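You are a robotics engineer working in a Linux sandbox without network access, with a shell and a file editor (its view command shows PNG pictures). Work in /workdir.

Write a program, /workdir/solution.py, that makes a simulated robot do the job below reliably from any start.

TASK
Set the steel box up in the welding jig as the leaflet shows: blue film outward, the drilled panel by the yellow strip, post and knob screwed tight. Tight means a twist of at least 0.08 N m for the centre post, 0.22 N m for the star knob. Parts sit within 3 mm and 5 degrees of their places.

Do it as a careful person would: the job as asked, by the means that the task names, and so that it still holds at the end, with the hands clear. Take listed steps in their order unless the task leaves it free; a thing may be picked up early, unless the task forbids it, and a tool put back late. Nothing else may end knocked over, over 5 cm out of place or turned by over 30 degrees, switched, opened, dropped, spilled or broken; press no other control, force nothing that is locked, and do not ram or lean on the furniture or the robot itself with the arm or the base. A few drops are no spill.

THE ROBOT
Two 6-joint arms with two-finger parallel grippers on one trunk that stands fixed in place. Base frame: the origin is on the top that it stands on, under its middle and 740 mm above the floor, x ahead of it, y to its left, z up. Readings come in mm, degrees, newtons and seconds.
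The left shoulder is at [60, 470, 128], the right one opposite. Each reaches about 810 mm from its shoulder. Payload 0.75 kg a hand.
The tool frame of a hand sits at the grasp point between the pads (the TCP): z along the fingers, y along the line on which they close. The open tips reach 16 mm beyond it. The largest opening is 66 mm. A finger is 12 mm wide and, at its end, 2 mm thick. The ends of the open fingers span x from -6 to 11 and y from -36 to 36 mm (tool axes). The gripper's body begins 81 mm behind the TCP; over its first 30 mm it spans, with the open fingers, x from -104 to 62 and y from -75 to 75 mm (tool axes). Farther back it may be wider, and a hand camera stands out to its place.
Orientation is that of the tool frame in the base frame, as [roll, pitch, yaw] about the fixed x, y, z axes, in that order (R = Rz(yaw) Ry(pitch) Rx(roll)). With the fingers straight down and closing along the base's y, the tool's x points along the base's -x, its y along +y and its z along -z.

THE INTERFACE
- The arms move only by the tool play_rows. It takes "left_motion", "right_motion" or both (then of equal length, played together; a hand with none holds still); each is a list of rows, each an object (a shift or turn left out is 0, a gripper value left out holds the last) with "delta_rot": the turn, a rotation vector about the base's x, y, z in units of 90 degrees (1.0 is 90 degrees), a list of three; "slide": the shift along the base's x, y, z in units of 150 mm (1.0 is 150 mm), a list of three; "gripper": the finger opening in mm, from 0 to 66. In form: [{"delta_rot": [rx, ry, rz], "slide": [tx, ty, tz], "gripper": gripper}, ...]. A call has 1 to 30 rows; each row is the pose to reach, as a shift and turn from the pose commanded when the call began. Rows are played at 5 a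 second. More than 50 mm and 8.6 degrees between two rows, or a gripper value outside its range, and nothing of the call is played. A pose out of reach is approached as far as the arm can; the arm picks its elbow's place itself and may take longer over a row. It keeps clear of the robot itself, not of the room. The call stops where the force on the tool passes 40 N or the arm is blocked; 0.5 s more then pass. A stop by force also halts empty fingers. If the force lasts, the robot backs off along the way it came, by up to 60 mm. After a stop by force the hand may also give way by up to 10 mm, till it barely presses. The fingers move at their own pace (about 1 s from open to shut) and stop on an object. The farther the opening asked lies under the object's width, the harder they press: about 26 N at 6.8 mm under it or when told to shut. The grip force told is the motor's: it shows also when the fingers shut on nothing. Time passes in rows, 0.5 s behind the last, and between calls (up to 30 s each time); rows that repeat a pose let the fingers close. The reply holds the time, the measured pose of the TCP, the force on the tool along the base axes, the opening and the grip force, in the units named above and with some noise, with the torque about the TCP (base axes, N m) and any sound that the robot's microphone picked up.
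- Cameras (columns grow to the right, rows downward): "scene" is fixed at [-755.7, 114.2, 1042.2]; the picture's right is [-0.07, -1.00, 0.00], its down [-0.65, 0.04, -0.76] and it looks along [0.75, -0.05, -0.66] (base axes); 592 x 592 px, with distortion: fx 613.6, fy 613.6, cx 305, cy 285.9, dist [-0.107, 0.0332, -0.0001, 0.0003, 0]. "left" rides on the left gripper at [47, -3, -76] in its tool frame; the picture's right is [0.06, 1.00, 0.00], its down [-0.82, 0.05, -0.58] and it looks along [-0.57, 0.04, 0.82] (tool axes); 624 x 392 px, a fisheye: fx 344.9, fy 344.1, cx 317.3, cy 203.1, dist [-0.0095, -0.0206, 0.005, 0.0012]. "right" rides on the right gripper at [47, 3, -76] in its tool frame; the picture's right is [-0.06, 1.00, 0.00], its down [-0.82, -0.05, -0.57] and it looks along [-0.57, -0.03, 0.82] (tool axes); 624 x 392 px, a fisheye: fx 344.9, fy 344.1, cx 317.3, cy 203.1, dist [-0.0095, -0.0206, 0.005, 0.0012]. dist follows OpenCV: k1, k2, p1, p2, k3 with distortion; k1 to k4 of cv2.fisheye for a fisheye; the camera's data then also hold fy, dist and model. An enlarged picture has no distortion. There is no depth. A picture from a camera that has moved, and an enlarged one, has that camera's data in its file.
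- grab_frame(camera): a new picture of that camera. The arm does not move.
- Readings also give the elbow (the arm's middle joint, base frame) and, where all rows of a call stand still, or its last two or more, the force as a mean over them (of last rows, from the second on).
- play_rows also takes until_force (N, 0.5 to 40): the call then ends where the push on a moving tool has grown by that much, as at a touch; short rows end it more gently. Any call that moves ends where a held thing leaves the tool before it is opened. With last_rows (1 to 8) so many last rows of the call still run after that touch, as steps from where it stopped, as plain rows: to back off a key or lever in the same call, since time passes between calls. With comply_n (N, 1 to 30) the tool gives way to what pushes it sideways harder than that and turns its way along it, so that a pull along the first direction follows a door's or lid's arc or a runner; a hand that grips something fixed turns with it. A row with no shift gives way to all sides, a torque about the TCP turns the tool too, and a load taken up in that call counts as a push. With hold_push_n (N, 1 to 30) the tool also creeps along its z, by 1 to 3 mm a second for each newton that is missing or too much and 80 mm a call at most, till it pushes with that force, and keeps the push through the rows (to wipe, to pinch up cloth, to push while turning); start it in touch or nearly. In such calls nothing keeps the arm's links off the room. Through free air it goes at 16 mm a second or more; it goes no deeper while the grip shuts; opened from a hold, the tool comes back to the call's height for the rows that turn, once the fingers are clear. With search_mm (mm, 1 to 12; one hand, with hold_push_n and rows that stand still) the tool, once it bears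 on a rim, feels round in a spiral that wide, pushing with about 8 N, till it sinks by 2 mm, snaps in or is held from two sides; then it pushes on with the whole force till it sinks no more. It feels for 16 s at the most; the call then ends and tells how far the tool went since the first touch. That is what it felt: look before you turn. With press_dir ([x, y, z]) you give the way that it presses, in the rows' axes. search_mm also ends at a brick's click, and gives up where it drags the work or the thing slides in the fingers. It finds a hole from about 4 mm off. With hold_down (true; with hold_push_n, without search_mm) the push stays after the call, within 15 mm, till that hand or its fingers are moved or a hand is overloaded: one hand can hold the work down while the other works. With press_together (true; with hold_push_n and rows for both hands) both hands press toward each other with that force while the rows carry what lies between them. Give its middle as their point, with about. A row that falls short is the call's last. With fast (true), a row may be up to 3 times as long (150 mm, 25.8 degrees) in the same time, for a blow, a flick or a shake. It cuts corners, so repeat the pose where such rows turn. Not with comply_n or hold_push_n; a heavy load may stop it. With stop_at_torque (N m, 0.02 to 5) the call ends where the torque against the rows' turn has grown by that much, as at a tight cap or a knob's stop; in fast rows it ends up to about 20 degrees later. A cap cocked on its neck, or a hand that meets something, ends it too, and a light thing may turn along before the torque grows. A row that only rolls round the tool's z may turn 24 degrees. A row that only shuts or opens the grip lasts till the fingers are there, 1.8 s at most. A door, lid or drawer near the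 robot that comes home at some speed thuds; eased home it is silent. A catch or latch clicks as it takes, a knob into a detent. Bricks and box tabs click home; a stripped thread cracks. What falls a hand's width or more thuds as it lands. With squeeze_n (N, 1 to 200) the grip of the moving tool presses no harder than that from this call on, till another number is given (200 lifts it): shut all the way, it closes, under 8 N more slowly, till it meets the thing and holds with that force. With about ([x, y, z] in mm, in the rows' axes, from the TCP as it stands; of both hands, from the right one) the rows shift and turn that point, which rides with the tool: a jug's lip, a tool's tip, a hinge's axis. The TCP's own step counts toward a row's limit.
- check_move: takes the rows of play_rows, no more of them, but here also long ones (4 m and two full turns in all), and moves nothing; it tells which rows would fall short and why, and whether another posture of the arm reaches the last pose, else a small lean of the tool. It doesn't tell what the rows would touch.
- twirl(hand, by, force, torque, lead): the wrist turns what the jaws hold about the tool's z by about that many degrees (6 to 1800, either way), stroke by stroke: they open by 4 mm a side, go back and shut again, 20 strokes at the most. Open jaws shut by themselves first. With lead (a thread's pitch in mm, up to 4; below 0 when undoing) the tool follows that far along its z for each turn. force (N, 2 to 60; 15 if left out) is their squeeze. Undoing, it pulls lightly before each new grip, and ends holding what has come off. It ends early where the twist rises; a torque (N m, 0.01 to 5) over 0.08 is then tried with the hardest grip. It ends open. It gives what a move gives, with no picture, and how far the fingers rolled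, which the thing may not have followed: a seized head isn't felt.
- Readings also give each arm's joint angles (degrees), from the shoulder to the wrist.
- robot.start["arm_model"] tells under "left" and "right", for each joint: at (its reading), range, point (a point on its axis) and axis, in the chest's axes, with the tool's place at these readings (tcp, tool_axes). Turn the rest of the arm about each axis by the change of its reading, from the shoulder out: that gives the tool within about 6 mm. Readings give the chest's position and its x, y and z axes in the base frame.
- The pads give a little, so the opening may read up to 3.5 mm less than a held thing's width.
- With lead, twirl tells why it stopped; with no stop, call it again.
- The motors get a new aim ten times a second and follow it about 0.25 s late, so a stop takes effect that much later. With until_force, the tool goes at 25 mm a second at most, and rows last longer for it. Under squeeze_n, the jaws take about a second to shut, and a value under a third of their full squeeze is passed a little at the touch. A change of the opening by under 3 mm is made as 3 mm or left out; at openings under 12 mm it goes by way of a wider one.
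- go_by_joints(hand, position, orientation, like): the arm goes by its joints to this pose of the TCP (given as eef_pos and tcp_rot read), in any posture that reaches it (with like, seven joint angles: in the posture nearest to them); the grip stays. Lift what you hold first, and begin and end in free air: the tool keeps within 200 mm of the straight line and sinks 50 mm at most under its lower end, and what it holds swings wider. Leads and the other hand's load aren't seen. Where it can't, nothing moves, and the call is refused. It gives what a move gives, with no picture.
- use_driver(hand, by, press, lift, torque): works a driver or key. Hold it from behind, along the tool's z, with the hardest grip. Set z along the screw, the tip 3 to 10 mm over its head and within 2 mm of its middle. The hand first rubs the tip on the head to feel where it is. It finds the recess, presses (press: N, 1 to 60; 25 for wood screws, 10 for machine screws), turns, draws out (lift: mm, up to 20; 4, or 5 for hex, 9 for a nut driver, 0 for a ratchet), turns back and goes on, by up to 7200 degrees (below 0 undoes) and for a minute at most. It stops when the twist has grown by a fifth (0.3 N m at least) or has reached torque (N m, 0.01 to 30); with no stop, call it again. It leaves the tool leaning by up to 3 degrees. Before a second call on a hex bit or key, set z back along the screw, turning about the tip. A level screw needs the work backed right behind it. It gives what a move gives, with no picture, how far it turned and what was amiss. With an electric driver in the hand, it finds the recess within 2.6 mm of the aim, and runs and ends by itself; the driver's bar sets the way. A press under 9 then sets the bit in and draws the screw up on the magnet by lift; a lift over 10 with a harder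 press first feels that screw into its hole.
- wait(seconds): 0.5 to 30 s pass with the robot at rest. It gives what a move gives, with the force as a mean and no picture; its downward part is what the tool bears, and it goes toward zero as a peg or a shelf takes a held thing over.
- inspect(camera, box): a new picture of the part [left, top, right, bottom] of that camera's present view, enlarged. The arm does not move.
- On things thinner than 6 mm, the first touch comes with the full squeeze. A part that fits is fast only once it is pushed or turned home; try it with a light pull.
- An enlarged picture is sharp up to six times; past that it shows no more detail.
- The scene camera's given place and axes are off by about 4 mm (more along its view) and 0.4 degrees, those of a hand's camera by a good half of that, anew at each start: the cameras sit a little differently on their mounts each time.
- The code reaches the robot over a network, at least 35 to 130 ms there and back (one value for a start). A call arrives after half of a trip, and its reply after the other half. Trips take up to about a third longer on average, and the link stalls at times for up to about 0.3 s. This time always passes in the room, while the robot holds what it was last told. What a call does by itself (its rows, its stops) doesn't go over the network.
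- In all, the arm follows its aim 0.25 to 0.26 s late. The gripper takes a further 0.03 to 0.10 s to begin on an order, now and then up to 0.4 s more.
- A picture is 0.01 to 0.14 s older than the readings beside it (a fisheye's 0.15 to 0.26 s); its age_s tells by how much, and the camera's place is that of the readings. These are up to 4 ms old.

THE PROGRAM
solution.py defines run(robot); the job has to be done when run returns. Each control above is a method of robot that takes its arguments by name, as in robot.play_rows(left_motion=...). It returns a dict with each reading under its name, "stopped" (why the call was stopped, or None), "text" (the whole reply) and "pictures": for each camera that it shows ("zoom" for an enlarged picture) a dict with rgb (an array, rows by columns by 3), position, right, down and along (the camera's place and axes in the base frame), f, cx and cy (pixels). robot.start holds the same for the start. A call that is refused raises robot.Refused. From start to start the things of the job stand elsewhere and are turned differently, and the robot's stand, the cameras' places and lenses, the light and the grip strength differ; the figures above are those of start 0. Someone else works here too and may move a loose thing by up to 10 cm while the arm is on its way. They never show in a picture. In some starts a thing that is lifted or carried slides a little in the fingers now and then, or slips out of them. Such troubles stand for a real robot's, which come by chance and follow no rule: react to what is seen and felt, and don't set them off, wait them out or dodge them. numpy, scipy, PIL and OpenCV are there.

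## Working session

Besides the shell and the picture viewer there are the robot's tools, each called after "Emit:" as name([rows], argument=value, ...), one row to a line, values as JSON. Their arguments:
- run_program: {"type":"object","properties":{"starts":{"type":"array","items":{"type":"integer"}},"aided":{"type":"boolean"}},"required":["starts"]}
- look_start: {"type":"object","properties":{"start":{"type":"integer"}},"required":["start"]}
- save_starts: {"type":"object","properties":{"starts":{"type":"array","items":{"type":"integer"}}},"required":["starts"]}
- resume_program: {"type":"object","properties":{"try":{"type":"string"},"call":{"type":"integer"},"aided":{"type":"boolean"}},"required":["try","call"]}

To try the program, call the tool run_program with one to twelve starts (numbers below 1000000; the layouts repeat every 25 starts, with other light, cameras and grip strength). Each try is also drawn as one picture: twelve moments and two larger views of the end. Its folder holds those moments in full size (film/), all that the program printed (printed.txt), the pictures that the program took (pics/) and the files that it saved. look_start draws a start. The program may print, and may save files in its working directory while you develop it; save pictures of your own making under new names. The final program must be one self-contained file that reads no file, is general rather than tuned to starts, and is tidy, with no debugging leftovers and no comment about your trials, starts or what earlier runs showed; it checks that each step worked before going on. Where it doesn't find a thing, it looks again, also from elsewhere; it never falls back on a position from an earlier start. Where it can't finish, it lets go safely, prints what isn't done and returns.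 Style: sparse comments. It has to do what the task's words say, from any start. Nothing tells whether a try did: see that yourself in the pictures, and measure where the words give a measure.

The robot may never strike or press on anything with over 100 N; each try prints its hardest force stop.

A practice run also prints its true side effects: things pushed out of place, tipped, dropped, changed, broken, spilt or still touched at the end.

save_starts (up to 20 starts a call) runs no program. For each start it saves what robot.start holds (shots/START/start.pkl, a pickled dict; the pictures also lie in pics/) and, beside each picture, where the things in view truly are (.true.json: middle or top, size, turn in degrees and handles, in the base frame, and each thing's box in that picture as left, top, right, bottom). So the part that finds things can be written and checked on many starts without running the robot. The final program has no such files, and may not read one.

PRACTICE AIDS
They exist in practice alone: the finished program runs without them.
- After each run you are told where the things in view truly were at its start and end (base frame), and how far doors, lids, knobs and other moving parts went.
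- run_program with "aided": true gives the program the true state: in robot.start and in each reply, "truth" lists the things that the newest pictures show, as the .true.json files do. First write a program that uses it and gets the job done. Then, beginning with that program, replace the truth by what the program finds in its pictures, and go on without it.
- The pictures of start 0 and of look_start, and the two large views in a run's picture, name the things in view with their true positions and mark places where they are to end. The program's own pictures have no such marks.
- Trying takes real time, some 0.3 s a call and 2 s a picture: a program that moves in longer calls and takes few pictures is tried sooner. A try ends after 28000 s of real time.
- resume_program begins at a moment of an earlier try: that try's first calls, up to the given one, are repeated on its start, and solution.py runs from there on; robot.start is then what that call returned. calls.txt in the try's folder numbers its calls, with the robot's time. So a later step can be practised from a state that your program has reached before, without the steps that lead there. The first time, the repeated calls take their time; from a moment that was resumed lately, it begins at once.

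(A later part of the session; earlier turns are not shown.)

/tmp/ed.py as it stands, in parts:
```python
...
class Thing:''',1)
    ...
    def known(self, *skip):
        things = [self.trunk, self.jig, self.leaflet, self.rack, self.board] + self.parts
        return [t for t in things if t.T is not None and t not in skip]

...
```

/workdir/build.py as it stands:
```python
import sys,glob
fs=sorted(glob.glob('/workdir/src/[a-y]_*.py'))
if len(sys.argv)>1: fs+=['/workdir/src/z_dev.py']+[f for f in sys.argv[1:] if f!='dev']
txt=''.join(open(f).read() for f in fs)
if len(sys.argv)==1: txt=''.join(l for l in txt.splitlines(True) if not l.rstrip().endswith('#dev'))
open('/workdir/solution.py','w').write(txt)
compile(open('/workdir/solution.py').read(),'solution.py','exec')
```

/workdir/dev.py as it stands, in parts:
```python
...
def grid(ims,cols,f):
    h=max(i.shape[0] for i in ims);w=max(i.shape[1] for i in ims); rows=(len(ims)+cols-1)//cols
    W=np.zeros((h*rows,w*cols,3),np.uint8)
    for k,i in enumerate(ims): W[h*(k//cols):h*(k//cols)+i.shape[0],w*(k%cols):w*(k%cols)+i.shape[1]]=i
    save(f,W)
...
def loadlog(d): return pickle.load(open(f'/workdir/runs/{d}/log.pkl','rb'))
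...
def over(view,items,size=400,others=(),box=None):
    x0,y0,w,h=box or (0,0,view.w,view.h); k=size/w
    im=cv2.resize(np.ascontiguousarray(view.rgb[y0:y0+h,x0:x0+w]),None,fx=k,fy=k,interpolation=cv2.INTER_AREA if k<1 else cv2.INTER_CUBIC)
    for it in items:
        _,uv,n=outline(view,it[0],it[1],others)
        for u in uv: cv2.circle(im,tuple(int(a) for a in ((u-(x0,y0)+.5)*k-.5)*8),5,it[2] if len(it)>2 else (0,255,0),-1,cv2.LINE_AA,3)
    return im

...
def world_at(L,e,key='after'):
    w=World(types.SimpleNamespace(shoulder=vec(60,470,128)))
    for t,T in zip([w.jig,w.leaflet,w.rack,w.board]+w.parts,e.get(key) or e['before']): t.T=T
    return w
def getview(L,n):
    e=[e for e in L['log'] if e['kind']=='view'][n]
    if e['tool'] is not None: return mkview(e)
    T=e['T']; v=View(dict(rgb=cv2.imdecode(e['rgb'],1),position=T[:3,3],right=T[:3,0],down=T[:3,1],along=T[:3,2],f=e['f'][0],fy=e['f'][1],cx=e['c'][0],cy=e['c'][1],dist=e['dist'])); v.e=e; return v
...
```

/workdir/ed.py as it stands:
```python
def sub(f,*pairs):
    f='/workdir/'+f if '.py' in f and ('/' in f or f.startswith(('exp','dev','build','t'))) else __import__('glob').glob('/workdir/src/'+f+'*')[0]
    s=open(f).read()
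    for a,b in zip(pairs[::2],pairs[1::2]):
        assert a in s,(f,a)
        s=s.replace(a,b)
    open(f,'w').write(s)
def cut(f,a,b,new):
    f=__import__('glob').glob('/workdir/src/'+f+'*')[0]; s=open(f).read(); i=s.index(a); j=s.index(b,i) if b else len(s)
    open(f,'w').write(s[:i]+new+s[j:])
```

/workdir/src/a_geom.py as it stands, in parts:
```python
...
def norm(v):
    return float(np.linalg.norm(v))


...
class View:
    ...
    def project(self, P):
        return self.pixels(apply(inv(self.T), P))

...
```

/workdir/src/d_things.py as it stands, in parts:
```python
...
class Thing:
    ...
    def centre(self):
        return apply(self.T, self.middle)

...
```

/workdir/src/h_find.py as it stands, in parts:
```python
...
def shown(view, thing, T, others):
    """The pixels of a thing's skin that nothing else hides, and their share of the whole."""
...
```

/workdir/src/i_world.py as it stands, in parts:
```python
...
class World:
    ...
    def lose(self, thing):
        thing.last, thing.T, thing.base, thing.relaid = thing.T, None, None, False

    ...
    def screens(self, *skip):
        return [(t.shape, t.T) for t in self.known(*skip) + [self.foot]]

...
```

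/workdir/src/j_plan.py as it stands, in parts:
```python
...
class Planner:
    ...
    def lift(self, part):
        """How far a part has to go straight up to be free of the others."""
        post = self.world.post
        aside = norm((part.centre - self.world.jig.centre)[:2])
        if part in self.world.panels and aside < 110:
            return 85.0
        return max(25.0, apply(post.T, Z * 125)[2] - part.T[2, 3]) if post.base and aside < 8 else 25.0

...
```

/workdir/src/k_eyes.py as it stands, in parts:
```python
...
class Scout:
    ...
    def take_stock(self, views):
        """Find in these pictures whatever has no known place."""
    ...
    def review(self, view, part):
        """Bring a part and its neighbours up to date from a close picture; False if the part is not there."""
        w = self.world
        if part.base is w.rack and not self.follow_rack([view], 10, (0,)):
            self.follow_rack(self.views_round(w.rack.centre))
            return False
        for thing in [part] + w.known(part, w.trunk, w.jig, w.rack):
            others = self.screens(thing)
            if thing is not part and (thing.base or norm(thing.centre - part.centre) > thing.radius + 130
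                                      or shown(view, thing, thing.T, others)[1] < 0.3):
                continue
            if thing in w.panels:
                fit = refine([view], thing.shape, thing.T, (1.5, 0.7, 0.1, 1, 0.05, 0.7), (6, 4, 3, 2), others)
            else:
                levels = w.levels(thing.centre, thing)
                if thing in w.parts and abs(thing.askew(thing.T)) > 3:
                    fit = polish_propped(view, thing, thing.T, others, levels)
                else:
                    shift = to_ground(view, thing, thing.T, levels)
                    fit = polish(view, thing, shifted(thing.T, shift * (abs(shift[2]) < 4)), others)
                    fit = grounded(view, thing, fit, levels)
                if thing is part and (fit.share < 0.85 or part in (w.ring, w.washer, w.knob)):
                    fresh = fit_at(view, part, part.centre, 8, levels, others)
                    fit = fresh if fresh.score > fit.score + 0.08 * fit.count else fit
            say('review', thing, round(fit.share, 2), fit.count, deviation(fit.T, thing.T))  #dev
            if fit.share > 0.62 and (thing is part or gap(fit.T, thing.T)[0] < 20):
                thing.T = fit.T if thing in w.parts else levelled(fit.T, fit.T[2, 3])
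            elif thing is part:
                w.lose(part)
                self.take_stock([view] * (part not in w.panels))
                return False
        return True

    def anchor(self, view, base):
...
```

```bash
cd /workdir && grep -h "star knob" runs/033_start19/say.txt | head -8 | cut -c1-140; grep -h "purge ring" runs/033_start14/say.txt | head -6| cut -c1-140; grep -h -A6 "v42 review" runs/033_start8/say.txt | cut -c1-140|head -14; python3 - <<'E'
from dev import *
ims=[]
for d,n,k in (('033_start19',105,'knob'),('033_start14',24,'ring'),('033_start8',42,None),('030_start16',23,'knob')):
    L=loadlog(d); v=getview(L,n); w=world_at(L,v.e)
    t=getattr(w,k) if k else min(w.blocks,key=lambda b: 999 if b.T is None else norm(b.centre[:2]-(198,28)))
    print(d,shown(v,t,t.T,w.screens(t))[1],v.project(t.centre))
    ims.append(over(v,[(t.shape,t.T)],624))
grid(ims,2,'/tmp/a.png')
E
```

```text
61 v17 found star knob(658,255,11.9 t0 y52)
   TRUTH star knob [655.0 320.0 12.0] y-129 t0
844 v105 review star knob(658,255,11.9 t0 y52) 0.00 0 [0.0 0.0 0.0 -0.0 0.0 -0.0]
943 v113 plan star knob(658,255,11.9 t0 y52) cost 3.6 width 40 opening 56 lean 37  [-15.2 52.8 63.1 -24.9 32.9 -140.0]
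952 v114 review star knob(658,255,11.9 t0 y52) 0.00 0 [0.0 0.0 0.0 -0.0 0.0 -0.0]
952 v114 found star knob(658,312,11.2 t0 y-10)
952 v114 plan star knob(658,312,11.2 t0 y-10) cost 1.9 width 40 opening 56 lean 15  [-12.4 62.2 37.7 -5.5 67.9 -152.8]
958 v115 review star knob(658,312,11.2 t0 y-10) 1.00 90 [-0.5 0.2 0.8 0.0 0.0 -0.3]
59 v17 found purge ring(521,300,6.4 t0 y-0)
268 v23 plan purge ring(521,300,6.4 t0 y-0) cost 4.8 width 42 opening 58 lean 37  [-33.6 38.0 90.8 49.8 45.2 -100.5]
   TRUTH purge ring [541.0 201.0 7.0] y8 t0
281 v24 review purge ring(521,300,6.4 t0 y-0) 0.00 0 [-0.0 -0.0 0.0 0.0 -0.0 -0.0]
281 v24 found purge ring(544,205,6.6 t0 y-0)
281 v24 plan purge ring(544,205,6.6 t0 y-0) cost 4.8 width 42 opening 58 lean 37  [-39.6 45.1 77.8 45.6 43.7 -87.3]
442 v42 review slotted block(198,28,12.5 t0 y-5) 0.01 2 [-5.5 7.0 29.5 134.9 -119.0 -0.3]
442 v42 found slotted block(242,-37,13.9 t0 y-1)
442 v42 plan slotted block(242,-37,13.9 t0 y-1) cost 3.7 width 56 opening 66 lean 15  [-68.3 46.4 67.2 -7.2 53.5 -158.6]
442 v42 go 1
454 v43 review slotted block(242,-37,13.9 t0 y-1) 0.96 214 [-0.5 0.5 -0.7 -0.1 0.1 -0.0]
454 v43 review cover(125,-101,13.1 t1 y139) 0.84 329 [1.6 -0.5 1.5 -0.4 0.0 0.3]
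458 v43 creep 0.43 1.99 [0.3 -0.8 -0.4 0.1 -0.6 -0.2]
033_start19 1.0 [112.21  53.39]
033_start14 0.9836956521739131 [95.95 44.32]
033_start8 0.48936170212765956 [462.73   3.81]
030_start16 0.7524038461538461 [162.04 112.87]
```

View /tmp/a.png

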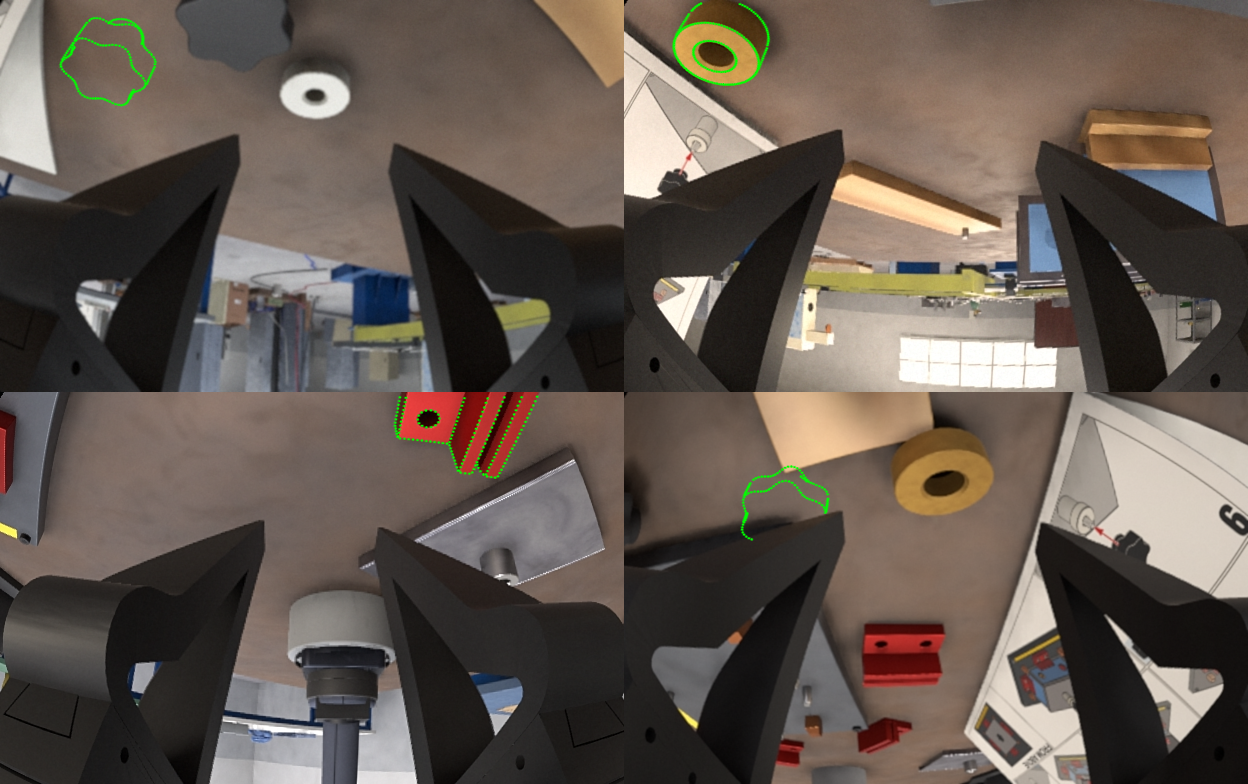

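```bash
cd /workdir && python3 - <<'E'
from ed import *
sub('k_eyes','''        for thing in [part] + w.known(part, w.trunk, w.jig, w.rack):
            others = self.screens(thing)
            if thing is not part and (thing.base or norm(thing.centre - part.centre) > thing.radius + 130
                                      or shown(view, thing, thing.T, others)[1] < 0.3):
                continue
''','''        gone = []
        for thing in [part] + w.known(part, w.trunk, w.jig, w.leaflet, w.rack):
            others = self.screens(thing)
            visible = shown(view, thing, thing.T, others)[1]
            if thing is not part and (thing.base or norm(thing.centre - part.centre) > thing.radius + 150 or visible < 0.3):
                continue
''')
sub('k_eyes','''            elif thing is part:
                w.lose(part)
                self.take_stock([view] * (part not in w.panels))
                return False
        return True
''','''            elif thing is part or fit.share < 0.25 and visible > 0.45:
                gone.append(thing)
        for thing in gone:
            w.lose(thing)
        if gone and part not in w.panels:
            self.take_stock([view])
        return part not in gone
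''')
E
grep -h "review leaflet" runs/03[03]*/say.txt | cut -c1-130 | head -20; cat src/g_arm.py
```

```text
399 v44 review leaflet(596,102,131.0 t0 y-137) 0.00 0 [128.8 -184.3 -3.9 -0.0 -0.0 -0.0]
246 v23 review leaflet(485,33,131.0 t0 y-138) 0.03 2 [-18.6 -14.1 0.8 0.0 -0.0 0.6]
256 v24 review leaflet(485,33,131.0 t0 y-138) 0.07 3 [-47.3 -35.7 0.8 0.0 0.0 0.2]
844 v110 review leaflet(485,33,131.0 t0 y-138) 0.00 0 [-194.2 -293.3 -1.7 0.0 0.0 -0.0]
504 v54 review leaflet(535,2,131.0 t0 y-131) 0.95 63 [1.7 -0.8 3.7 -0.1 0.1 -0.4]
517 v55 review leaflet(533,1,134.7 t0 y-132) 0.21 14 [9.8 137.9 -4.1 0.0 -0.0 0.7]
528 v56 review leaflet(533,1,134.7 t0 y-132) 0.54 62 [32.8 467.4 -1.4 -0.1 -0.2 1.7]
698 v72 review leaflet(533,1,134.7 t0 y-132) 0.27 23 [5.5 98.7 -3.2 0.0 0.0 -1.6]
288 v24 review leaflet(572,38,131.0 t0 y-135) 0.69 31 [-0.4 -1.4 -0.1 -0.0 0.0 -0.0]
464 v45 review leaflet(571,39,130.9 t0 y-135) 0.68 26 [1.6 2.2 1.2 0.0 0.1 0.4]
273 v24 review leaflet(504,-6,131.0 t0 y-130) 0.97 73 [3.7 2.2 0.7 -0.1 -0.1 -0.5]
283 v25 review leaflet(593,65,131.0 t0 y-134) 1.00 67 [5.4 4.1 0.7 -0.1 -0.1 0.0]


class Trouble(Exception):
    """A step did not work."""


class Arm:
    """One arm, steered in joint space with its droop and friction taken into account."""

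    DROOP = vec(0, 0.16, 0.16, 0.75, 0.5, 0)
    BAND = vec(0.27, 0.19, 0.45, 0.08, 0.08, 0)
    SCATTER = vec(0.14, 0.16, 0.2, 0.1, 0.1, 0.1)
    LEEWAY = vec(0.15, 1, 1, 1.5, 1.5, 0.6)

    def __init__(self, robot, side):
        self.robot, self.side = robot, side
        self.shoulder = vec(*robot.start["arm_model"][side]["point"][0][:2], 0) + vec(*robot.start["chest position"])
        self.model = Calibration(self.shoulder)
        self.load, self.lens = 0.0, None
        self.note(robot.start)
        self.guess_aim()

    def note(self, reply):
        self.reply = reply
        said = {k[len(self.side) + 1:]: v for k, v in reply.items() if k.startswith(self.side + "_")}
        self.read = pose(said["eef_pos"], Rotation.from_euler("xyz", said["tcp_rot"], degrees=True).as_matrix())
        self.angles, self.opening = said["joint angles"], said["opening"]
        self.force = said["force"] + Z * 9.81 * self.load
        self.twist = -float(self.read[:3, 2] @ said["moment"])
        self.q = backward(self.read, self.shoulder, clamp=True)

    def guess_aim(self):
        """Estimate the commanded pose, after a call that moved it by itself."""
        self.bias, self.way, self.goal = np.zeros(6), np.zeros(6), self.q
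        self.aim, self.sure = self.command(self.q, 0), False

    def fix_aim(self):
        """In free air, give the robot a commanded pose that is known exactly."""
        if not self.sure:
            self.guess_aim()
            try:
                self.note(self.robot.go_by_joints(
                    hand=self.side, position=self.aim[:3, 3].tolist(), like=self.angles,
                    orientation=Rotation.from_matrix(self.aim[:3, :3]).as_euler("xyz", degrees=True).tolist()))
                self.sure = not self.reply["stopped"]
            except self.robot.Refused:
                pass

    @property
    def T(self):
        return self.model.tool(self.q, self.load)

    def joints(self, T):
        q = self.model.joints(T, self.load)
        if slack(q) < -1.5:
            raise Trouble("a pose is out of reach")
        return q

    def command(self, q, way):
        band = self.BAND + vec(0, 0.075, 0, 0, 0, 0) * abs(self.model.torques(q, self.load))
        return forward(q - self.DROOP * self.model.torques(q, 1.4 * self.load) - self.bias + way * band, self.shoulder)

    def rows(self, aims):
        rows, last = [], 0 * Z
        for T in aims:
            turn = rotvec(T[:3, :3] @ self.aim[:3, :3].T)
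            last = min(turn, turn - 360 * unit(turn), key=lambda r: norm(r - last))
            rows.append({"slide": ((T[:3, 3] - self.aim[:3, 3]) / 150).tolist(), "delta_rot": (last / 90).tolist()})
        return rows

    def send(self, aims, grip=None, **options):
        """Play commanded poses; False if the robot stopped them."""
        steps, last = [], self.aim
        for T in aims:
            far, turn = gap(T, last)
            n = max(1, math.ceil(far / 49), math.ceil(turn / 8.5))
            steps += [blend(last, T, (i + 1) / n) for i in range(n)]
            last = T
        for i in range(0, len(steps), 30):
            rows = self.rows(steps[i:i + 30])
            if grip is not None:
                for row in rows:
                    row["gripper"] = float(np.clip(grip, 0, 66))
            try:
                self.note(self.robot.play_rows(**{self.side + "_motion": rows}, **options))
            except self.robot.Refused as refusal:
                say('REFUSED', refusal, loud=True)  #dev
                return False
            self.aim = steps[i + len(rows) - 1]
            if self.reply["stopped"] or "out of reach" in self.reply["text"]:
                self.guess_aim()
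                return False
        return True

    def allows(self, corners):
        """Whether the robot would go through these postures without meeting itself, even if folded a little more."""
        n, corners = 28 // len(corners), [q + (0, 0, 1.2 * (q[2] > 120), 0, 0, 0) for q in corners]
        path = [q for a, b in zip([self.q] + corners, corners) for q in np.linspace(a, b, n + 1)[1:]]
        rows = self.rows([self.command(q, 0) for q in path])
        try:
            text = self.robot.check_move(**{self.side + "_motion": rows})["text"]
            if "fall short" in text: say('CHECK', text[:300], *corners)  #dev
            return "fall short" not in text
        except self.robot.Refused:
            return True

    def follow(self, path, grip=None, learn=0.0, exact=False, rest=1, **options):
        """Go through these readings, one a row; a share of what is missed corrects the later commands."""
        aims, last, start, before = [], self.goal, self.goal, self.q
        for q in path:
            self.way = np.where(np.abs(q - last) > 0.02, np.sign(q - last), self.way)
            aims.append(self.command(q, self.way))
            last = q
        # The robot passes over very small changes of the command; a slight roll makes it take them up.
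        aims += [aims[-1] @ pose(R=rz(1.2))] * exact + aims[-1:] * rest
        self.goal = last
        if not self.send(aims, grip, **options):
            return False
        moved = (np.abs(last - start) > 0.02) | (np.abs(self.q - before) > 0.25) | (np.arange(6) > 2)
        # An almost straight elbow comes to rest anywhere, and its neighbours make up for it.
        miss = self.q - last
        miss += miss[2] * np.clip(1.5 - last[2] / 40, 0, 1) * vec(0, 0.5, -1, 0, 0.5 * math.cos(math.radians(last[3])), 0)
        self.bias = np.clip(self.bias + learn * moved * miss, -self.LEEWAY, self.LEEWAY)
        return gap(self.read, forward(last, self.shoulder))[0] < 30

    def miss(self, T, point):
        now = self.T
        return np.concatenate([apply(T, point) - apply(now, point), rotvec(T[:3, :3] @ now[:3, :3].T)])

    def nudge(self, T, point, within, rows=1, free=True):
        """A small step toward a pose that stirs as few joints as will do, since each that moves adds scatter."""
        joints, now = self.model.frames(self.q, np.zeros(6))
        axes = np.array([R @ axis for (_, R), axis in zip(joints, AXES)])
        J = np.hstack([np.radians(np.cross(axes, apply(now, point) - [p for p, _ in joints])), axes]).T
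        J, miss = J / vec(*within)[:, None], self.miss(T, point) / within
        options = []
        for k in range(56, 64):
            stirred = k >> np.arange(6) & 1
            used = J * stirred
            step = np.linalg.solve(used.T @ used + 0.2 * np.eye(6), used.T @ miss)
            options.append((norm(miss - J @ step) ** 2 + norm(used * self.SCATTER) ** 2, k, step, stirred))
        step, stirred = min(options)[2:]
        self.way = np.sign(step)
        self.goal = np.where(stirred, self.q, np.clip(self.goal, self.q - 0.1, self.q + 0.1))
        path = [self.goal + step * (i + 1) / rows for i in range(rows)]
        return self.follow(path, learn=0.5 * free, exact=rows == 1)

    def creep(self, T, point, within):
        """A short stroke toward a pose; False if something holds the point back."""
        start = apply(self.T, point)
        if not self.nudge(T, point, within, rows=2, free=False):
            raise Trouble("the arm was stopped")
        meant = apply(self.model.tool(self.goal, self.load), point)
        way = unit(meant - start)
        say('creep', (meant - apply(self.T, point)) @ way, -self.force @ way, self.miss(T, point))  #dev
        return (meant - apply(self.T, point)) @ way < 2.8 or -self.force @ way < 6.5

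    def settle(self, T, point=0 * Z, within=(0.4, 0.4, 1.2, 0.8, 0.8, 0.6), tries=7):
        """Bring a point of the tool to its place within so many mm and degrees."""
        for k in range(tries):
            miss = np.abs(self.miss(T, point) / within)
            if max(norm(miss[:2]), miss.max()) < 1 + 0.1 * k:
                break
            far, turn = gap(self.T, T)
            if not (self.line(T) if far > 7 or turn > 1.5 else self.nudge(T, point, within)):
                raise Trouble("the arm was stopped")

    def line(self, T, step=12.0, **options):
        start = self.T
        far, turn = gap(start, T)
        n = max(1, math.ceil(far / step), math.ceil(turn / 6))
        self.goal = self.q
        return self.follow([self.joints(blend(start, T, (i + 1) / n)) for i in range(n)], **options)

    def sweep(self, corners, grip=None, pace=1.0):
        """Go from corner to corner in joint space, easing in and out."""
        path, last = [], self.q
        for q in corners:
            poses = [forward(last + (q - last) * s, self.shoulder) for s in np.linspace(0, 1, 7)]
            rows = 6 * max(max(far / 44, turn / 8) for far, turn in map(gap, poses, poses[1:])) / pace
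            if rows > 0.05:
                speed = np.concatenate([[0.4], np.ones(max(0, math.ceil(rows - 0.8))), [0.4]])
                path += [last + (q - last) * s for s in np.cumsum(speed) / speed.sum()]
            last = q
        self.goal, self.bias = self.q, self.bias * 0.7
        if not self.follow(path or [last], grip, rest=2):
            raise Trouble("the arm was stopped on its way")

    def grip(self, opening, squeeze=200):
        self.send([self.aim] * 3, opening, squeeze_n=squeeze)
        return self.opening

    @property
    def rolled(self):
        return backward(self.aim, self.shoulder, clamp=True)[5]

    def roll(self, to, **options):
        """Turn the last joint alone; False if the robot stopped it."""
        turn = to - self.rolled
        n = math.ceil(abs(turn) / 8.4)
        self.goal = vec(*self.goal[:5], to)
        return self.send([self.aim @ pose(R=rz(turn * min(1, (i + 1) / n))) for i in range(n + 1)], **options)

    def mean_twist(self, count=3):
        """The torque with which the hand turns what it holds clockwise."""
        twists = []
        for _ in range(count):
            self.note(self.robot.wait(seconds=0.5))
            twists.append(self.twist)
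        return float(np.mean(twists))

    def look(self, centre=None, radius=0.0):
        """A picture from the hand, enlarged round a ball if one is given."""
        if centre is None:
            view = View(self.robot.grab_frame(camera=self.side)["pictures"][self.side])
        else:
            wide = self.lens
            p = apply(inv(self.T @ self.model.camera(wide.given)), centre)
            half = float(np.clip(wide.f[0] * radius / norm(p), 52, 190))
            c = np.clip(wide.pixels(p), half, vec(wide.w, wide.h) - half - 1)
            box = [int(v) for v in (*(c - half), *(c + half))]
            view = View(self.robot.inspect(camera=self.side, box=box)["pictures"]["zoom"])
        view.given = inv(self.read) @ view.T
        if self.lens:
            view.given[:3, 3] = self.lens.given[:3, 3]
        view.q, view.tool = self.q, self.T
        view.T = view.tool @ self.model.camera(view.given)
        view.mask_fingers(view.tool, self.opening + 1.2 * (self.load > 0))
        if centre is None:
            self.lens = view
        return view
```

```bash
cd /workdir && python3 - <<'E'
from ed import *
sub('k_eyes','w.known(part, w.trunk, w.jig, w.leaflet, w.rack)','w.known(part, w.trunk, w.jig, w.rack)')
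sub('k_eyes','fit.share < 0.25 and visible > 0.45:','thing is not w.leaflet and fit.share < 0.25 and visible > 0.45:')
E
python3 build.py dev
```

```text
(no output)
```

Emit:
run_program(starts=[7,12,14,26,28,30,41,43,25], aided=true)

```text
start 7: the program ran to its end; ended at 1268 s after 826 calls; force stops 0; side effects: none; picture: runs/034_start7/film.png
truly, at the start (base frame, mm): slotted block middle [124.0, 119.0, 14.0], turned -98.0 degrees; drilled side panel middle [429.0, 510.0, 45.0], turned -35.0 degrees; slotted block middle [201.0, 82.0, 14.0], turned 44.0 degrees; short side panel middle [402.0, 472.0, 45.0], turned -35.0 degrees; slotted block middle [257.0, 29.0, 14.0], turned 71.0 degrees; long side panel middle [455.0, 548.0, 45.0], turned -35.0 degrees; slotted block middle [0.0, 188.0, 14.0], turned 63.0 degrees; short side panel middle [376.0, 434.0, 45.0], turned -35.0 degrees; purge ring middle [462.0, 380.0, 7.0], turned 41.0 degrees; top cover middle [215.0, -154.0, 15.0], turned 80.0 degrees; thrust washer middle [686.0, 494.0, 5.0], turned 6.0 degrees; centre post middle [629.0, 428.0, 70.0], turned -145.0 degrees; star knob middle [663.0, 279.0, 12.0], turned -124.0 degrees; panel rack middle [415.0, 491.0, 14.0], turned -125.0 degrees; leaflet middle [495.0, 36.0, 133.0], turned -131.0 degrees; peg board middle [567.0, 386.0, 12.0], turned -145.0 degrees
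truly, at the end (base frame, mm): slotted block middle [270.0, 295.0, 30.0], turned -136.0 degrees; drilled side panel middle [279.0, 288.0, 56.0], turned -136.0 degrees; slotted block middle [253.0, 189.0, 30.0], turned -45.0 degrees; short side panel middle [261.0, 198.0, 56.0], turned -45.0 degrees; slotted block middle [359.0, 207.0, 30.0], turned 46.0 degrees; slotted block middle [377.0, 313.0, 30.0], turned 135.0 degrees; short side panel middle [369.0, 305.0, 56.0], turned 135.0 degrees; top cover middle [316.0, 252.0, 98.0], turned 44.0 degrees; thrust washer middle [314.0, 251.0, 118.0], turned -131.0 degrees; centre post middle [315.0, 251.0, 75.0], turned 80.0 degrees; star knob middle [315.0, 251.0, 135.0], turned 118.0 degrees; leaflet middle [495.0, 36.0, 133.0], turned -131.0 degrees; panel rack middle [415.0, 491.0, 14.0], turned -125.0 degrees; peg board middle [567.0, 386.0, 12.0], turned -145.0 degrees
244 v23 TIGHT centre post 0.22
408 v37 TROUBLE the arm was stopped on its way
1265 v112 TIGHT star knob 0.37
1265 v112 DONE
real 1010 s, sim 1268 s

start 12: the program ran to its end; ended at 1257 s after 817 calls; force stops 0; side effects: none; picture: runs/034_start12/film.png
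truly, at the start (base frame, mm): slotted block middle [137.0, 131.0, 14.0], turned -161.0 degrees; drilled side panel middle [438.0, 542.0, 45.0], turned -41.0 degrees; slotted block middle [284.0, 20.0, 14.0], turned -66.0 degrees; short side panel middle [407.0, 507.0, 45.0], turned -41.0 degrees; slotted block middle [88.0, 291.0, 14.0], turned -76.0 degrees; long side panel middle [468.0, 577.0, 45.0], turned -41.0 degrees; slotted block middle [361.0, 73.0, 14.0], turned -148.0 degrees; short side panel middle [377.0, 473.0, 45.0], turned -41.0 degrees; purge ring middle [467.0, 316.0, 7.0], turned 141.0 degrees; top cover middle [225.0, -180.0, 15.0], turned 113.0 degrees; thrust washer middle [421.0, 398.0, 5.0], turned -126.0 degrees; centre post middle [684.0, 458.0, 70.0], turned -163.0 degrees; star knob middle [515.0, 428.0, 24.0], turned 0.0 degrees; panel rack middle [423.0, 525.0, 14.0], turned -131.0 degrees; peg board middle [612.0, 436.0, 12.0], turned -163.0 degrees
truly, at the end (base frame, mm): slotted block middle [377.0, 313.0, 30.0], turned 135.0 degrees; drilled side panel middle [279.0, 288.0, 56.0], turned -135.0 degrees; slotted block middle [253.0, 189.0, 30.0], turned -45.0 degrees; short side panel middle [261.0, 198.0, 56.0], turned -45.0 degrees; slotted block middle [270.0, 296.0, 30.0], turned -135.0 degrees; long side panel middle [350.0, 215.0, 56.0], turned 45.0 degrees; slotted block middle [359.0, 207.0, 30.0], turned 46.0 degrees; short side panel middle [369.0, 305.0, 56.0], turned 135.0 degrees; purge ring middle [315.0, 251.0, 23.0], turned 120.0 degrees; top cover middle [315.0, 251.0, 98.0], turned 45.0 degrees; thrust washer middle [315.0, 251.0, 118.0], turned 84.0 degrees; centre post middle [315.0, 251.0, 75.0],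 turned -101.0 degrees; star knob middle [315.0, 251.0, 135.0], turned 119.0 degrees; leaflet middle [506.0, -6.0, 133.0], turned -129.0 degrees; panel rack middle [422.0, 524.0, 14.0], turned -131.0 degrees; peg board middle [612.0, 436.0, 12.0], turned -162.0 degrees
281 v23 TIGHT centre post 0.14
300 v24 TROUBLE the purge ring does not come free
418 v34 TROUBLE the slotted block does not come free
1253 v112 TIGHT star knob 0.36
1253 v112 DONE
real 1062 s, sim 1257 s

start 14: the program ran to its end; ended at 1310 s after 880 calls; force stops 0; side effects: none; picture: runs/034_start14/film.png
truly, at the start (base frame, mm): slotted block middle [92.0, 177.0, 14.0], turned 32.0 degrees; drilled side panel middle [556.0, 481.0, 45.0], turned -48.0 degrees; slotted block middle [224.0, 49.0, 14.0], turned -84.0 degrees; short side panel middle [522.0, 451.0, 45.0], turned -48.0 degrees; slotted block middle [382.0, 70.0, 14.0], turned 18.0 degrees; long side panel middle [590.0, 512.0, 45.0], turned -48.0 degrees; slotted block middle [104.0, 86.0, 14.0], turned 16.0 degrees; short side panel middle [488.0, 420.0, 45.0], turned -48.0 degrees; purge ring middle [518.0, 297.0, 7.0], turned 7.0 degrees; top cover middle [238.0, -186.0, 15.0], turned -31.0 degrees; thrust washer middle [391.0, 501.0, 5.0], turned -149.0 degrees; centre post middle [721.0, 456.0, 70.0], turned -107.0 degrees; star knob middle [756.0, 289.0, 12.0], turned 72.0 degrees; panel rack middle [539.0, 466.0, 14.0], turned -138.0 degrees
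truly, at the end (base frame, mm): slotted block middle [253.0, 189.0, 30.0], turned -45.0 degrees; drilled side panel middle [279.0, 286.0, 56.0], turned -135.0 degrees; short side panel middle [368.0, 304.0, 56.0], turned 135.0 degrees; slotted block middle [271.0, 295.0, 30.0], turned -135.0 degrees; long side panel middle [351.0, 214.0, 56.0], turned 45.0 degrees; slotted block middle [359.0, 206.0, 30.0], turned 45.0 degrees; short side panel middle [260.0, 197.0, 56.0], turned -45.0 degrees; top cover middle [315.0, 250.0, 98.0], turned 44.0 degrees; thrust washer middle [315.0, 251.0, 118.0], turned -75.0 degrees; centre post middle [315.0, 251.0, 75.0], turned 104.0 degrees; star knob middle [315.0, 251.0, 135.0], turned -67.0 degrees; leaflet middle [564.0, 25.0, 133.0], turned -134.0 degrees; panel rack middle [537.0, 465.0, 14.0], turned -138.0 degrees
269 v23 TIGHT centre post 0.23
293 v24 TROUBLE the purge ring was missed
1306 v107 TIGHT star knob 0.38
1306 v107 DONE
real 1013 s, sim 1310 s

start 26: the program ran to its end; ended at 1307 s after 910 calls; force stops 0; side effects: none; picture: runs/034_start26/film.png
truly, at the start (base frame, mm): slotted block middle [187.0, 156.0, 14.0], turned 118.0 degrees; drilled side panel middle [518.0, 503.0, 45.0], turned -38.0 degrees; slotted block middle [357.0, 157.0, 14.0], turned 110.0 degrees; short side panel middle [490.0, 466.0, 45.0], turned -38.0 degrees; slotted block middle [457.0, 232.0, 14.0], turned 146.0 degrees; long side panel middle [547.0, 539.0, 45.0], turned -38.0 degrees; slotted block middle [86.0, 54.0, 14.0], turned -88.0 degrees; short side panel middle [462.0, 430.0, 45.0], turned -38.0 degrees; purge ring middle [668.0, 338.0, 7.0], turned 56.0 degrees; top cover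 middle [254.0, -26.0, 15.0], turned 135.0 degrees; centre post middle [696.0, 479.0, 70.0], turned -139.0 degrees; star knob middle [538.0, 365.0, 15.0], turned 174.0 degrees; panel rack middle [504.0, 484.0, 14.0], turned -128.0 degrees; peg board middle [639.0, 430.0, 12.0], turned -139.0 degrees; leaflet middle [544.0, 93.0, 133.0], turned -135.0 degrees
truly, at the end (base frame, mm): slotted block middle [252.0, 260.0, 30.0], turned -45.0 degrees; drilled side panel middle [279.0, 358.0, 56.0], turned -135.0 degrees; slotted block middle [359.0, 278.0, 30.0], turned 46.0 degrees; short side panel middle [261.0, 268.0, 56.0], turned -45.0 degrees; slotted block middle [270.0, 366.0, 30.0], turned -134.0 degrees; long side panel middle [350.0, 285.0, 56.0], turned 45.0 degrees; top cover middle [315.0, 322.0, 98.0], turned -136.0 degrees; thrust washer middle [314.0, 322.0, 118.0], turned 111.0 degrees; centre post middle [315.0, 322.0, 75.0], turned -79.0 degrees; star knob middle [315.0, 322.0, 135.0], turned -167.0 degrees; panel rack middle [504.0, 484.0, 14.0], turned -128.0 degrees; leaflet middle [544.0, 93.0, 133.0], turned -135.0 degrees; peg board middle [639.0, 430.0, 12.0], turned -139.0 degrees
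122 v21 TROUBLE the centre post does not go home
273 v28 TIGHT centre post 0.23
530 v62 TROUBLE the drilled panel does not go home
659 v87 TROUBLE the short panel does not go home
914 v120 TROUBLE a pose is out of reach
1304 v129 TIGHT star knob 0.36
1304 v129 DONE
real 1117 s, sim 1307 s

start 28: the program ran to its end; ended at 1213 s after 754 calls; force stops 0; side effects: none; picture: runs/034_start28/film.png
truly, at the start (base frame, mm): slotted block middle [98.0, 278.0, 14.0], turned -42.0 degrees; drilled side panel middle [451.0, 522.0, 45.0], turned -13.0 degrees; slotted block middle [109.0, -14.0, 14.0], turned 42.0 degrees; short side panel middle [441.0, 477.0, 45.0], turned -13.0 degrees; slotted block middle [330.0, 13.0, 14.0], turned 176.0 degrees; long side panel middle [462.0, 566.0, 45.0], turned -13.0 degrees; slotted block middle [45.0, 168.0, 14.0], turned -44.0 degrees; short side panel middle [431.0, 432.0, 45.0], turned -13.0 degrees; purge ring middle [619.0, 539.0, 7.0], turned 156.0 degrees; top cover middle [38.0, -165.0, 15.0], turned 126.0 degrees; thrust washer middle [453.0, 154.0, 5.0], turned 62.0 degrees; centre post middle [647.0, 306.0, 70.0], turned -137.0 degrees; star knob middle [489.0, 210.0, 16.0], turned 136.0 degrees; leaflet middle [551.0, 4.0, 133.0], turned -135.0 degrees; panel rack middle [446.0, 499.0, 14.0], turned -103.0 degrees; peg board middle [592.0, 255.0, 12.0], turned -137.0 degrees
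truly, at the end (base frame, mm): slotted block middle [342.0, 277.0, 30.0], turned 135.0 degrees; drilled side panel middle [243.0, 252.0, 56.0], turned -135.0 degrees; slotted block middle [218.0, 154.0, 30.0], turned -45.0 degrees; short side panel middle [333.0, 269.0, 56.0], turned 135.0 degrees; slotted block middle [235.0, 260.0, 30.0], turned -135.0 degrees; slotted block middle [323.0, 172.0, 30.0], turned 45.0 degrees; short side panel middle [225.0, 162.0, 56.0], turned -45.0 degrees; purge ring middle [280.0, 215.0, 23.0], turned 81.0 degrees; top cover middle [280.0, 216.0, 98.0], turned 45.0 degrees; thrust washer middle [279.0, 217.0, 118.0], turned -29.0 degrees; centre post middle [279.0, 216.0, 75.0], turned 103.0 degrees; star knob middle [279.0, 216.0, 135.0], turned -167.0 degrees; leaflet middle [551.0, 4.0, 133.0], turned -135.0 degrees; peg board middle [592.0, 255.0, 12.0], turned -137.0 degrees; panel rack middle [446.0, 499.0, 14.0], turned -103.0 degrees
270 v23 TIGHT centre post 0.15
900 v101 TROUBLE there is no way to the place of the star knob
1210 v107 TIGHT star knob 0.37
1210 v107 DONE
real 949 s, sim 1213 s

start 30: the program ran to its end; ended at 1026 s after 629 calls; force stops 0; side effects: none; picture: runs/034_start30/film.png
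truly, at the start (base frame, mm): slotted block middle [203.0, 406.0, 14.0], turned -89.0 degrees; drilled side panel middle [428.0, 522.0, 45.0], turned -60.0 degrees; slotted block middle [-19.0, 141.0, 14.0], turned -122.0 degrees; short side panel middle [388.0, 499.0, 45.0], turned -60.0 degrees; slotted block middle [116.0, 93.0, 14.0], turned -173.0 degrees; long side panel middle [467.0, 545.0, 45.0], turned -60.0 degrees; slotted block middle [301.0, 34.0, 14.0], turned 32.0 degrees; short side panel middle [348.0, 476.0, 45.0], turned -60.0 degrees; purge ring middle [506.0, 348.0, 19.0], turned -161.0 degrees; top cover middle [220.0, -129.0, 15.0], turned 164.0 degrees; thrust washer middle [675.0, 471.0, 5.0], turned -16.0 degrees; centre post middle [617.0, 426.0, 70.0], turned -146.0 degrees; star knob middle [672.0, 286.0, 12.0], turned 169.0 degrees; panel rack middle [408.0, 510.0, 14.0], turned -150.0 degrees; peg board middle [555.0, 384.0, 12.0], turned -146.0 degrees
truly, at the end (base frame, mm): slotted block middle [450.0, 414.0, 14.0], turned 179.0 degrees; drilled side panel middle [428.0, 522.0, 45.0], turned -60.0 degrees; slotted block middle [271.0, 295.0, 30.0], turned -135.0 degrees; short side panel middle [388.0, 499.0, 45.0], turned -60.0 degrees; slotted block middle [377.0, 313.0, 30.0], turned 135.0 degrees; long side panel middle [467.0, 545.0, 45.0], turned -60.0 degrees; slotted block middle [253.0, 189.0, 30.0], turned -45.0 degrees; short side panel middle [348.0, 476.0, 45.0], turned -60.0 degrees; purge ring middle [316.0, 251.0, 23.0], turned -99.0 degrees; top cover middle [220.0, -129.0, 15.0], turned 164.0 degrees; thrust washer middle [675.0, 471.0, 5.0], turned -16.0 degrees; centre post middle [315.0, 251.0, 74.0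], turned 81.0 degrees; star knob middle [672.0, 286.0, 12.0], turned 169.0 degrees; peg board middle [555.0, 384.0, 12.0], turned -146.0 degrees; panel rack middle [408.0, 510.0, 14.0], turned -150.0 degrees; leaflet middle [541.0, 22.0, 133.0], turned -136.0 degrees
267 v23 TIGHT centre post 0.18
347 v29 TROUBLE the slotted block does not come free
554 v47 TROUBLE the slotted block cannot be taken where it lies
662 v60 TROUBLE the slotted block cannot be taken where it lies
726 v67 TROUBLE the slotted block cannot be taken where it lies
788 v74 TROUBLE the slotted block cannot be taken where it lies
858 v81 TROUBLE the slotted block cannot be taken where it lies
919 v88 TROUBLE the slotted block cannot be taken where it lies
972 v95 TROUBLE the slotted block cannot be taken where it lies
Not finished: the slotted block cannot be brought to its place
real 870 s, sim 1026 s

start 41: the program ran to its end; ended at 1225 s after 887 calls; force stops 0; side effects: none; picture: runs/034_start41/film.png
truly, at the start (base frame, mm): slotted block middle [36.0, 238.0, 14.0], turned -102.0 degrees; drilled side panel middle [475.0, 572.0, 45.0], turned -37.0 degrees; slotted block middle [396.0, 188.0, 14.0], turned 123.0 degrees; short side panel middle [447.0, 535.0, 45.0], turned -37.0 degrees; slotted block middle [241.0, 81.0, 14.0], turned 0.0 degrees; long side panel middle [502.0, 608.0, 45.0], turned -37.0 degrees; slotted block middle [113.0, 161.0, 14.0], turned 100.0 degrees; short side panel middle [420.0, 498.0, 45.0], turned -37.0 degrees; purge ring middle [513.0, 271.0, 13.0], turned 127.0 degrees; top cover middle [166.0, -172.0, 15.0], turned -67.0 degrees; thrust washer middle [727.0, 433.0, 5.0], turned -26.0 degrees; centre post middle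 [602.0, 445.0, 70.0], turned -126.0 degrees; star knob middle [459.0, 313.0, 15.0], turned 23.0 degrees; panel rack middle [461.0, 553.0, 14.0], turned -127.0 degrees; peg board middle [558.0, 384.0, 12.0], turned -126.0 degrees
truly, at the end (base frame, mm): drilled side panel middle [243.0, 323.0, 56.0], turned -135.0 degrees; slotted block middle [235.0, 331.0, 30.0], turned -135.0 degrees; short side panel middle [225.0, 233.0, 56.0], turned -46.0 degrees; slotted block middle [217.0, 224.0, 30.0], turned -45.0 degrees; slotted block middle [323.0, 242.0, 30.0], turned 45.0 degrees; short side panel middle [333.0, 340.0, 56.0], turned 135.0 degrees; top cover middle [280.0, 287.0, 98.0], turned -136.0 degrees; thrust washer middle [279.0, 287.0, 118.0], turned -106.0 degrees; centre post middle [279.0, 286.0, 75.0], turned -113.0 degrees; star knob middle [279.0, 286.0, 135.0], turned 69.0 degrees; leaflet middle [495.0, 44.0, 133.0], turned -137.0 degrees; peg board middle [557.0, 384.0, 12.0], turned -126.0 degrees; panel rack middle [460.0, 553.0, 14.0], turned -127.0 degrees
251 v22 TIGHT centre post 0.15
656 v83 TROUBLE the short panel does not go home
683 v90 TROUBLE the short panel does not go home
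750 v101 TROUBLE the short panel does not go home
1222 v127 TIGHT star knob 0.34
1222 v127 DONE
real 1014 s, sim 1225 s

start 43: the program ran to its end; ended at 1153 s after 792 calls; force stops 0; side effects: none; picture: runs/034_start43/film.png
truly, at the start (base frame, mm): slotted block middle [271.0, 27.0, 14.0], turned -57.0 degrees; drilled side panel middle [491.0, 461.0, 45.0], turned -57.0 degrees; slotted block middle [111.0, 313.0, 14.0], turned -59.0 degrees; short side panel middle [453.0, 436.0, 45.0], turned -57.0 degrees; slotted block middle [192.0, 84.0, 14.0], turned 73.0 degrees; long side panel middle [530.0, 486.0, 45.0], turned -57.0 degrees; slotted block middle [137.0, 156.0, 14.0], turned -151.0 degrees; short side panel middle [414.0, 411.0, 45.0], turned -57.0 degrees; purge ring middle [671.0, 315.0, 19.0], turned 51.0 degrees; top cover middle [198.0, -181.0, 15.0], turned -105.0 degrees; thrust washer middle [637.0, 517.0, 5.0], turned -125.0 degrees; centre post middle [724.0, 435.0, 70.0], turned -108.0 degrees; star knob middle [549.0, 299.0, 12.0], turned -19.0 degrees; leaflet middle [535.0, 9.0, 133.0], turned -131.0 degrees; panel rack middle [472.0, 449.0, 14.0], turned -147.0 degrees
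truly, at the end (base frame, mm): slotted block middle [271.0, 296.0, 30.0], turned -135.0 degrees; drilled side panel middle [279.0, 288.0, 56.0], turned -136.0 degrees; slotted block middle [253.0, 189.0, 30.0], turned -45.0 degrees; slotted block middle [359.0, 207.0, 30.0], turned 45.0 degrees; slotted block middle [376.0, 313.0, 30.0], turned 135.0 degrees; short side panel middle [369.0, 304.0, 56.0], turned 135.0 degrees; top cover middle [315.0, 251.0, 98.0], turned -135.0 degrees; thrust washer middle [315.0, 252.0, 118.0], turned -126.0 degrees; star knob middle [315.0, 251.0, 135.0], turned 122.0 degrees; panel rack middle [470.0, 448.0, 14.0], turned -147.0 degrees; leaflet middle [535.0, 9.0, 133.0], turned -131.0 degrees
263 v23 TIGHT centre post 0.23
612 v74 TROUBLE the short panel does not go home
686 v90 TROUBLE the short panel does not go home
1149 v118 TIGHT star knob 0.34
1149 v118 DONE
real 929 s, sim 1153 s

start 25: the program ran to its end; ended at 1446 s after 958 calls; force stops 0; side effects: none; picture: runs/034_start25/film.png
truly, at the start (base frame, mm): slotted block middle [422.0, 146.0, 14.0], turned -1.0 degrees; drilled side panel middle [454.0, 492.0, 45.0], turned -62.0 degrees; slotted block middle [344.0, 56.0, 14.0], turned -148.0 degrees; short side panel middle [413.0, 471.0, 45.0], turned -62.0 degrees; slotted block middle [92.0, 115.0, 14.0], turned 55.0 degrees; long side panel middle [495.0, 513.0, 45.0], turned -62.0 degrees; slotted block middle [214.0, 63.0, 14.0], turned -154.0 degrees; short side panel middle [373.0, 449.0, 45.0], turned -62.0 degrees; purge ring middle [659.0, 492.0, 7.0], turned 42.0 degrees; top cover middle [153.0, -81.0, 15.0], turned -31.0 degrees; thrust washer middle [778.0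, 345.0, 5.0], turned 162.0 degrees; centre post middle [584.0, 421.0, 70.0], turned -106.0 degrees; star knob middle [528.0, 199.0, 12.0], turned 160.0 degrees; panel rack middle [434.0, 481.0, 14.0], turned -152.0 degrees; leaflet middle [601.0, 101.0, 133.0], turned -137.0 degrees; peg board middle [563.0, 349.0, 12.0], turned -106.0 degrees
truly, at the end (base frame, mm): slotted block middle [270.0, 295.0, 30.0], turned -134.0 degrees; drilled side panel middle [279.0, 288.0, 56.0], turned -134.0 degrees; slotted block middle [359.0, 207.0, 30.0], turned 44.0 degrees; short side panel middle [260.0, 197.0, 56.0], turned -45.0 degrees; slotted block middle [253.0, 189.0, 30.0], turned -45.0 degrees; short side panel middle [367.0, 306.0, 56.0], turned 137.0 degrees; top cover middle [314.0, 252.0, 98.0], turned -136.0 degrees; thrust washer middle [314.0, 251.0, 118.0], turned 103.0 degrees; centre post middle [315.0, 251.0, 75.0], turned -103.0 degrees; star knob middle [315.0, 251.0, 135.0], turned -3.0 degrees; panel rack middle [431.0, 480.0, 14.0], turned -152.0 degrees; leaflet middle [601.0, 101.0, 133.0], turned -137.0 degrees; peg board middle [562.0, 349.0, 12.0], turned -106.0 degrees
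263 v23 TIGHT centre post 0.18
705 v89 TROUBLE the arm was stopped on its way
1442 v126 TIGHT star knob 0.37
1442 v126 DONE
real 1191 s, sim 1446 s
```

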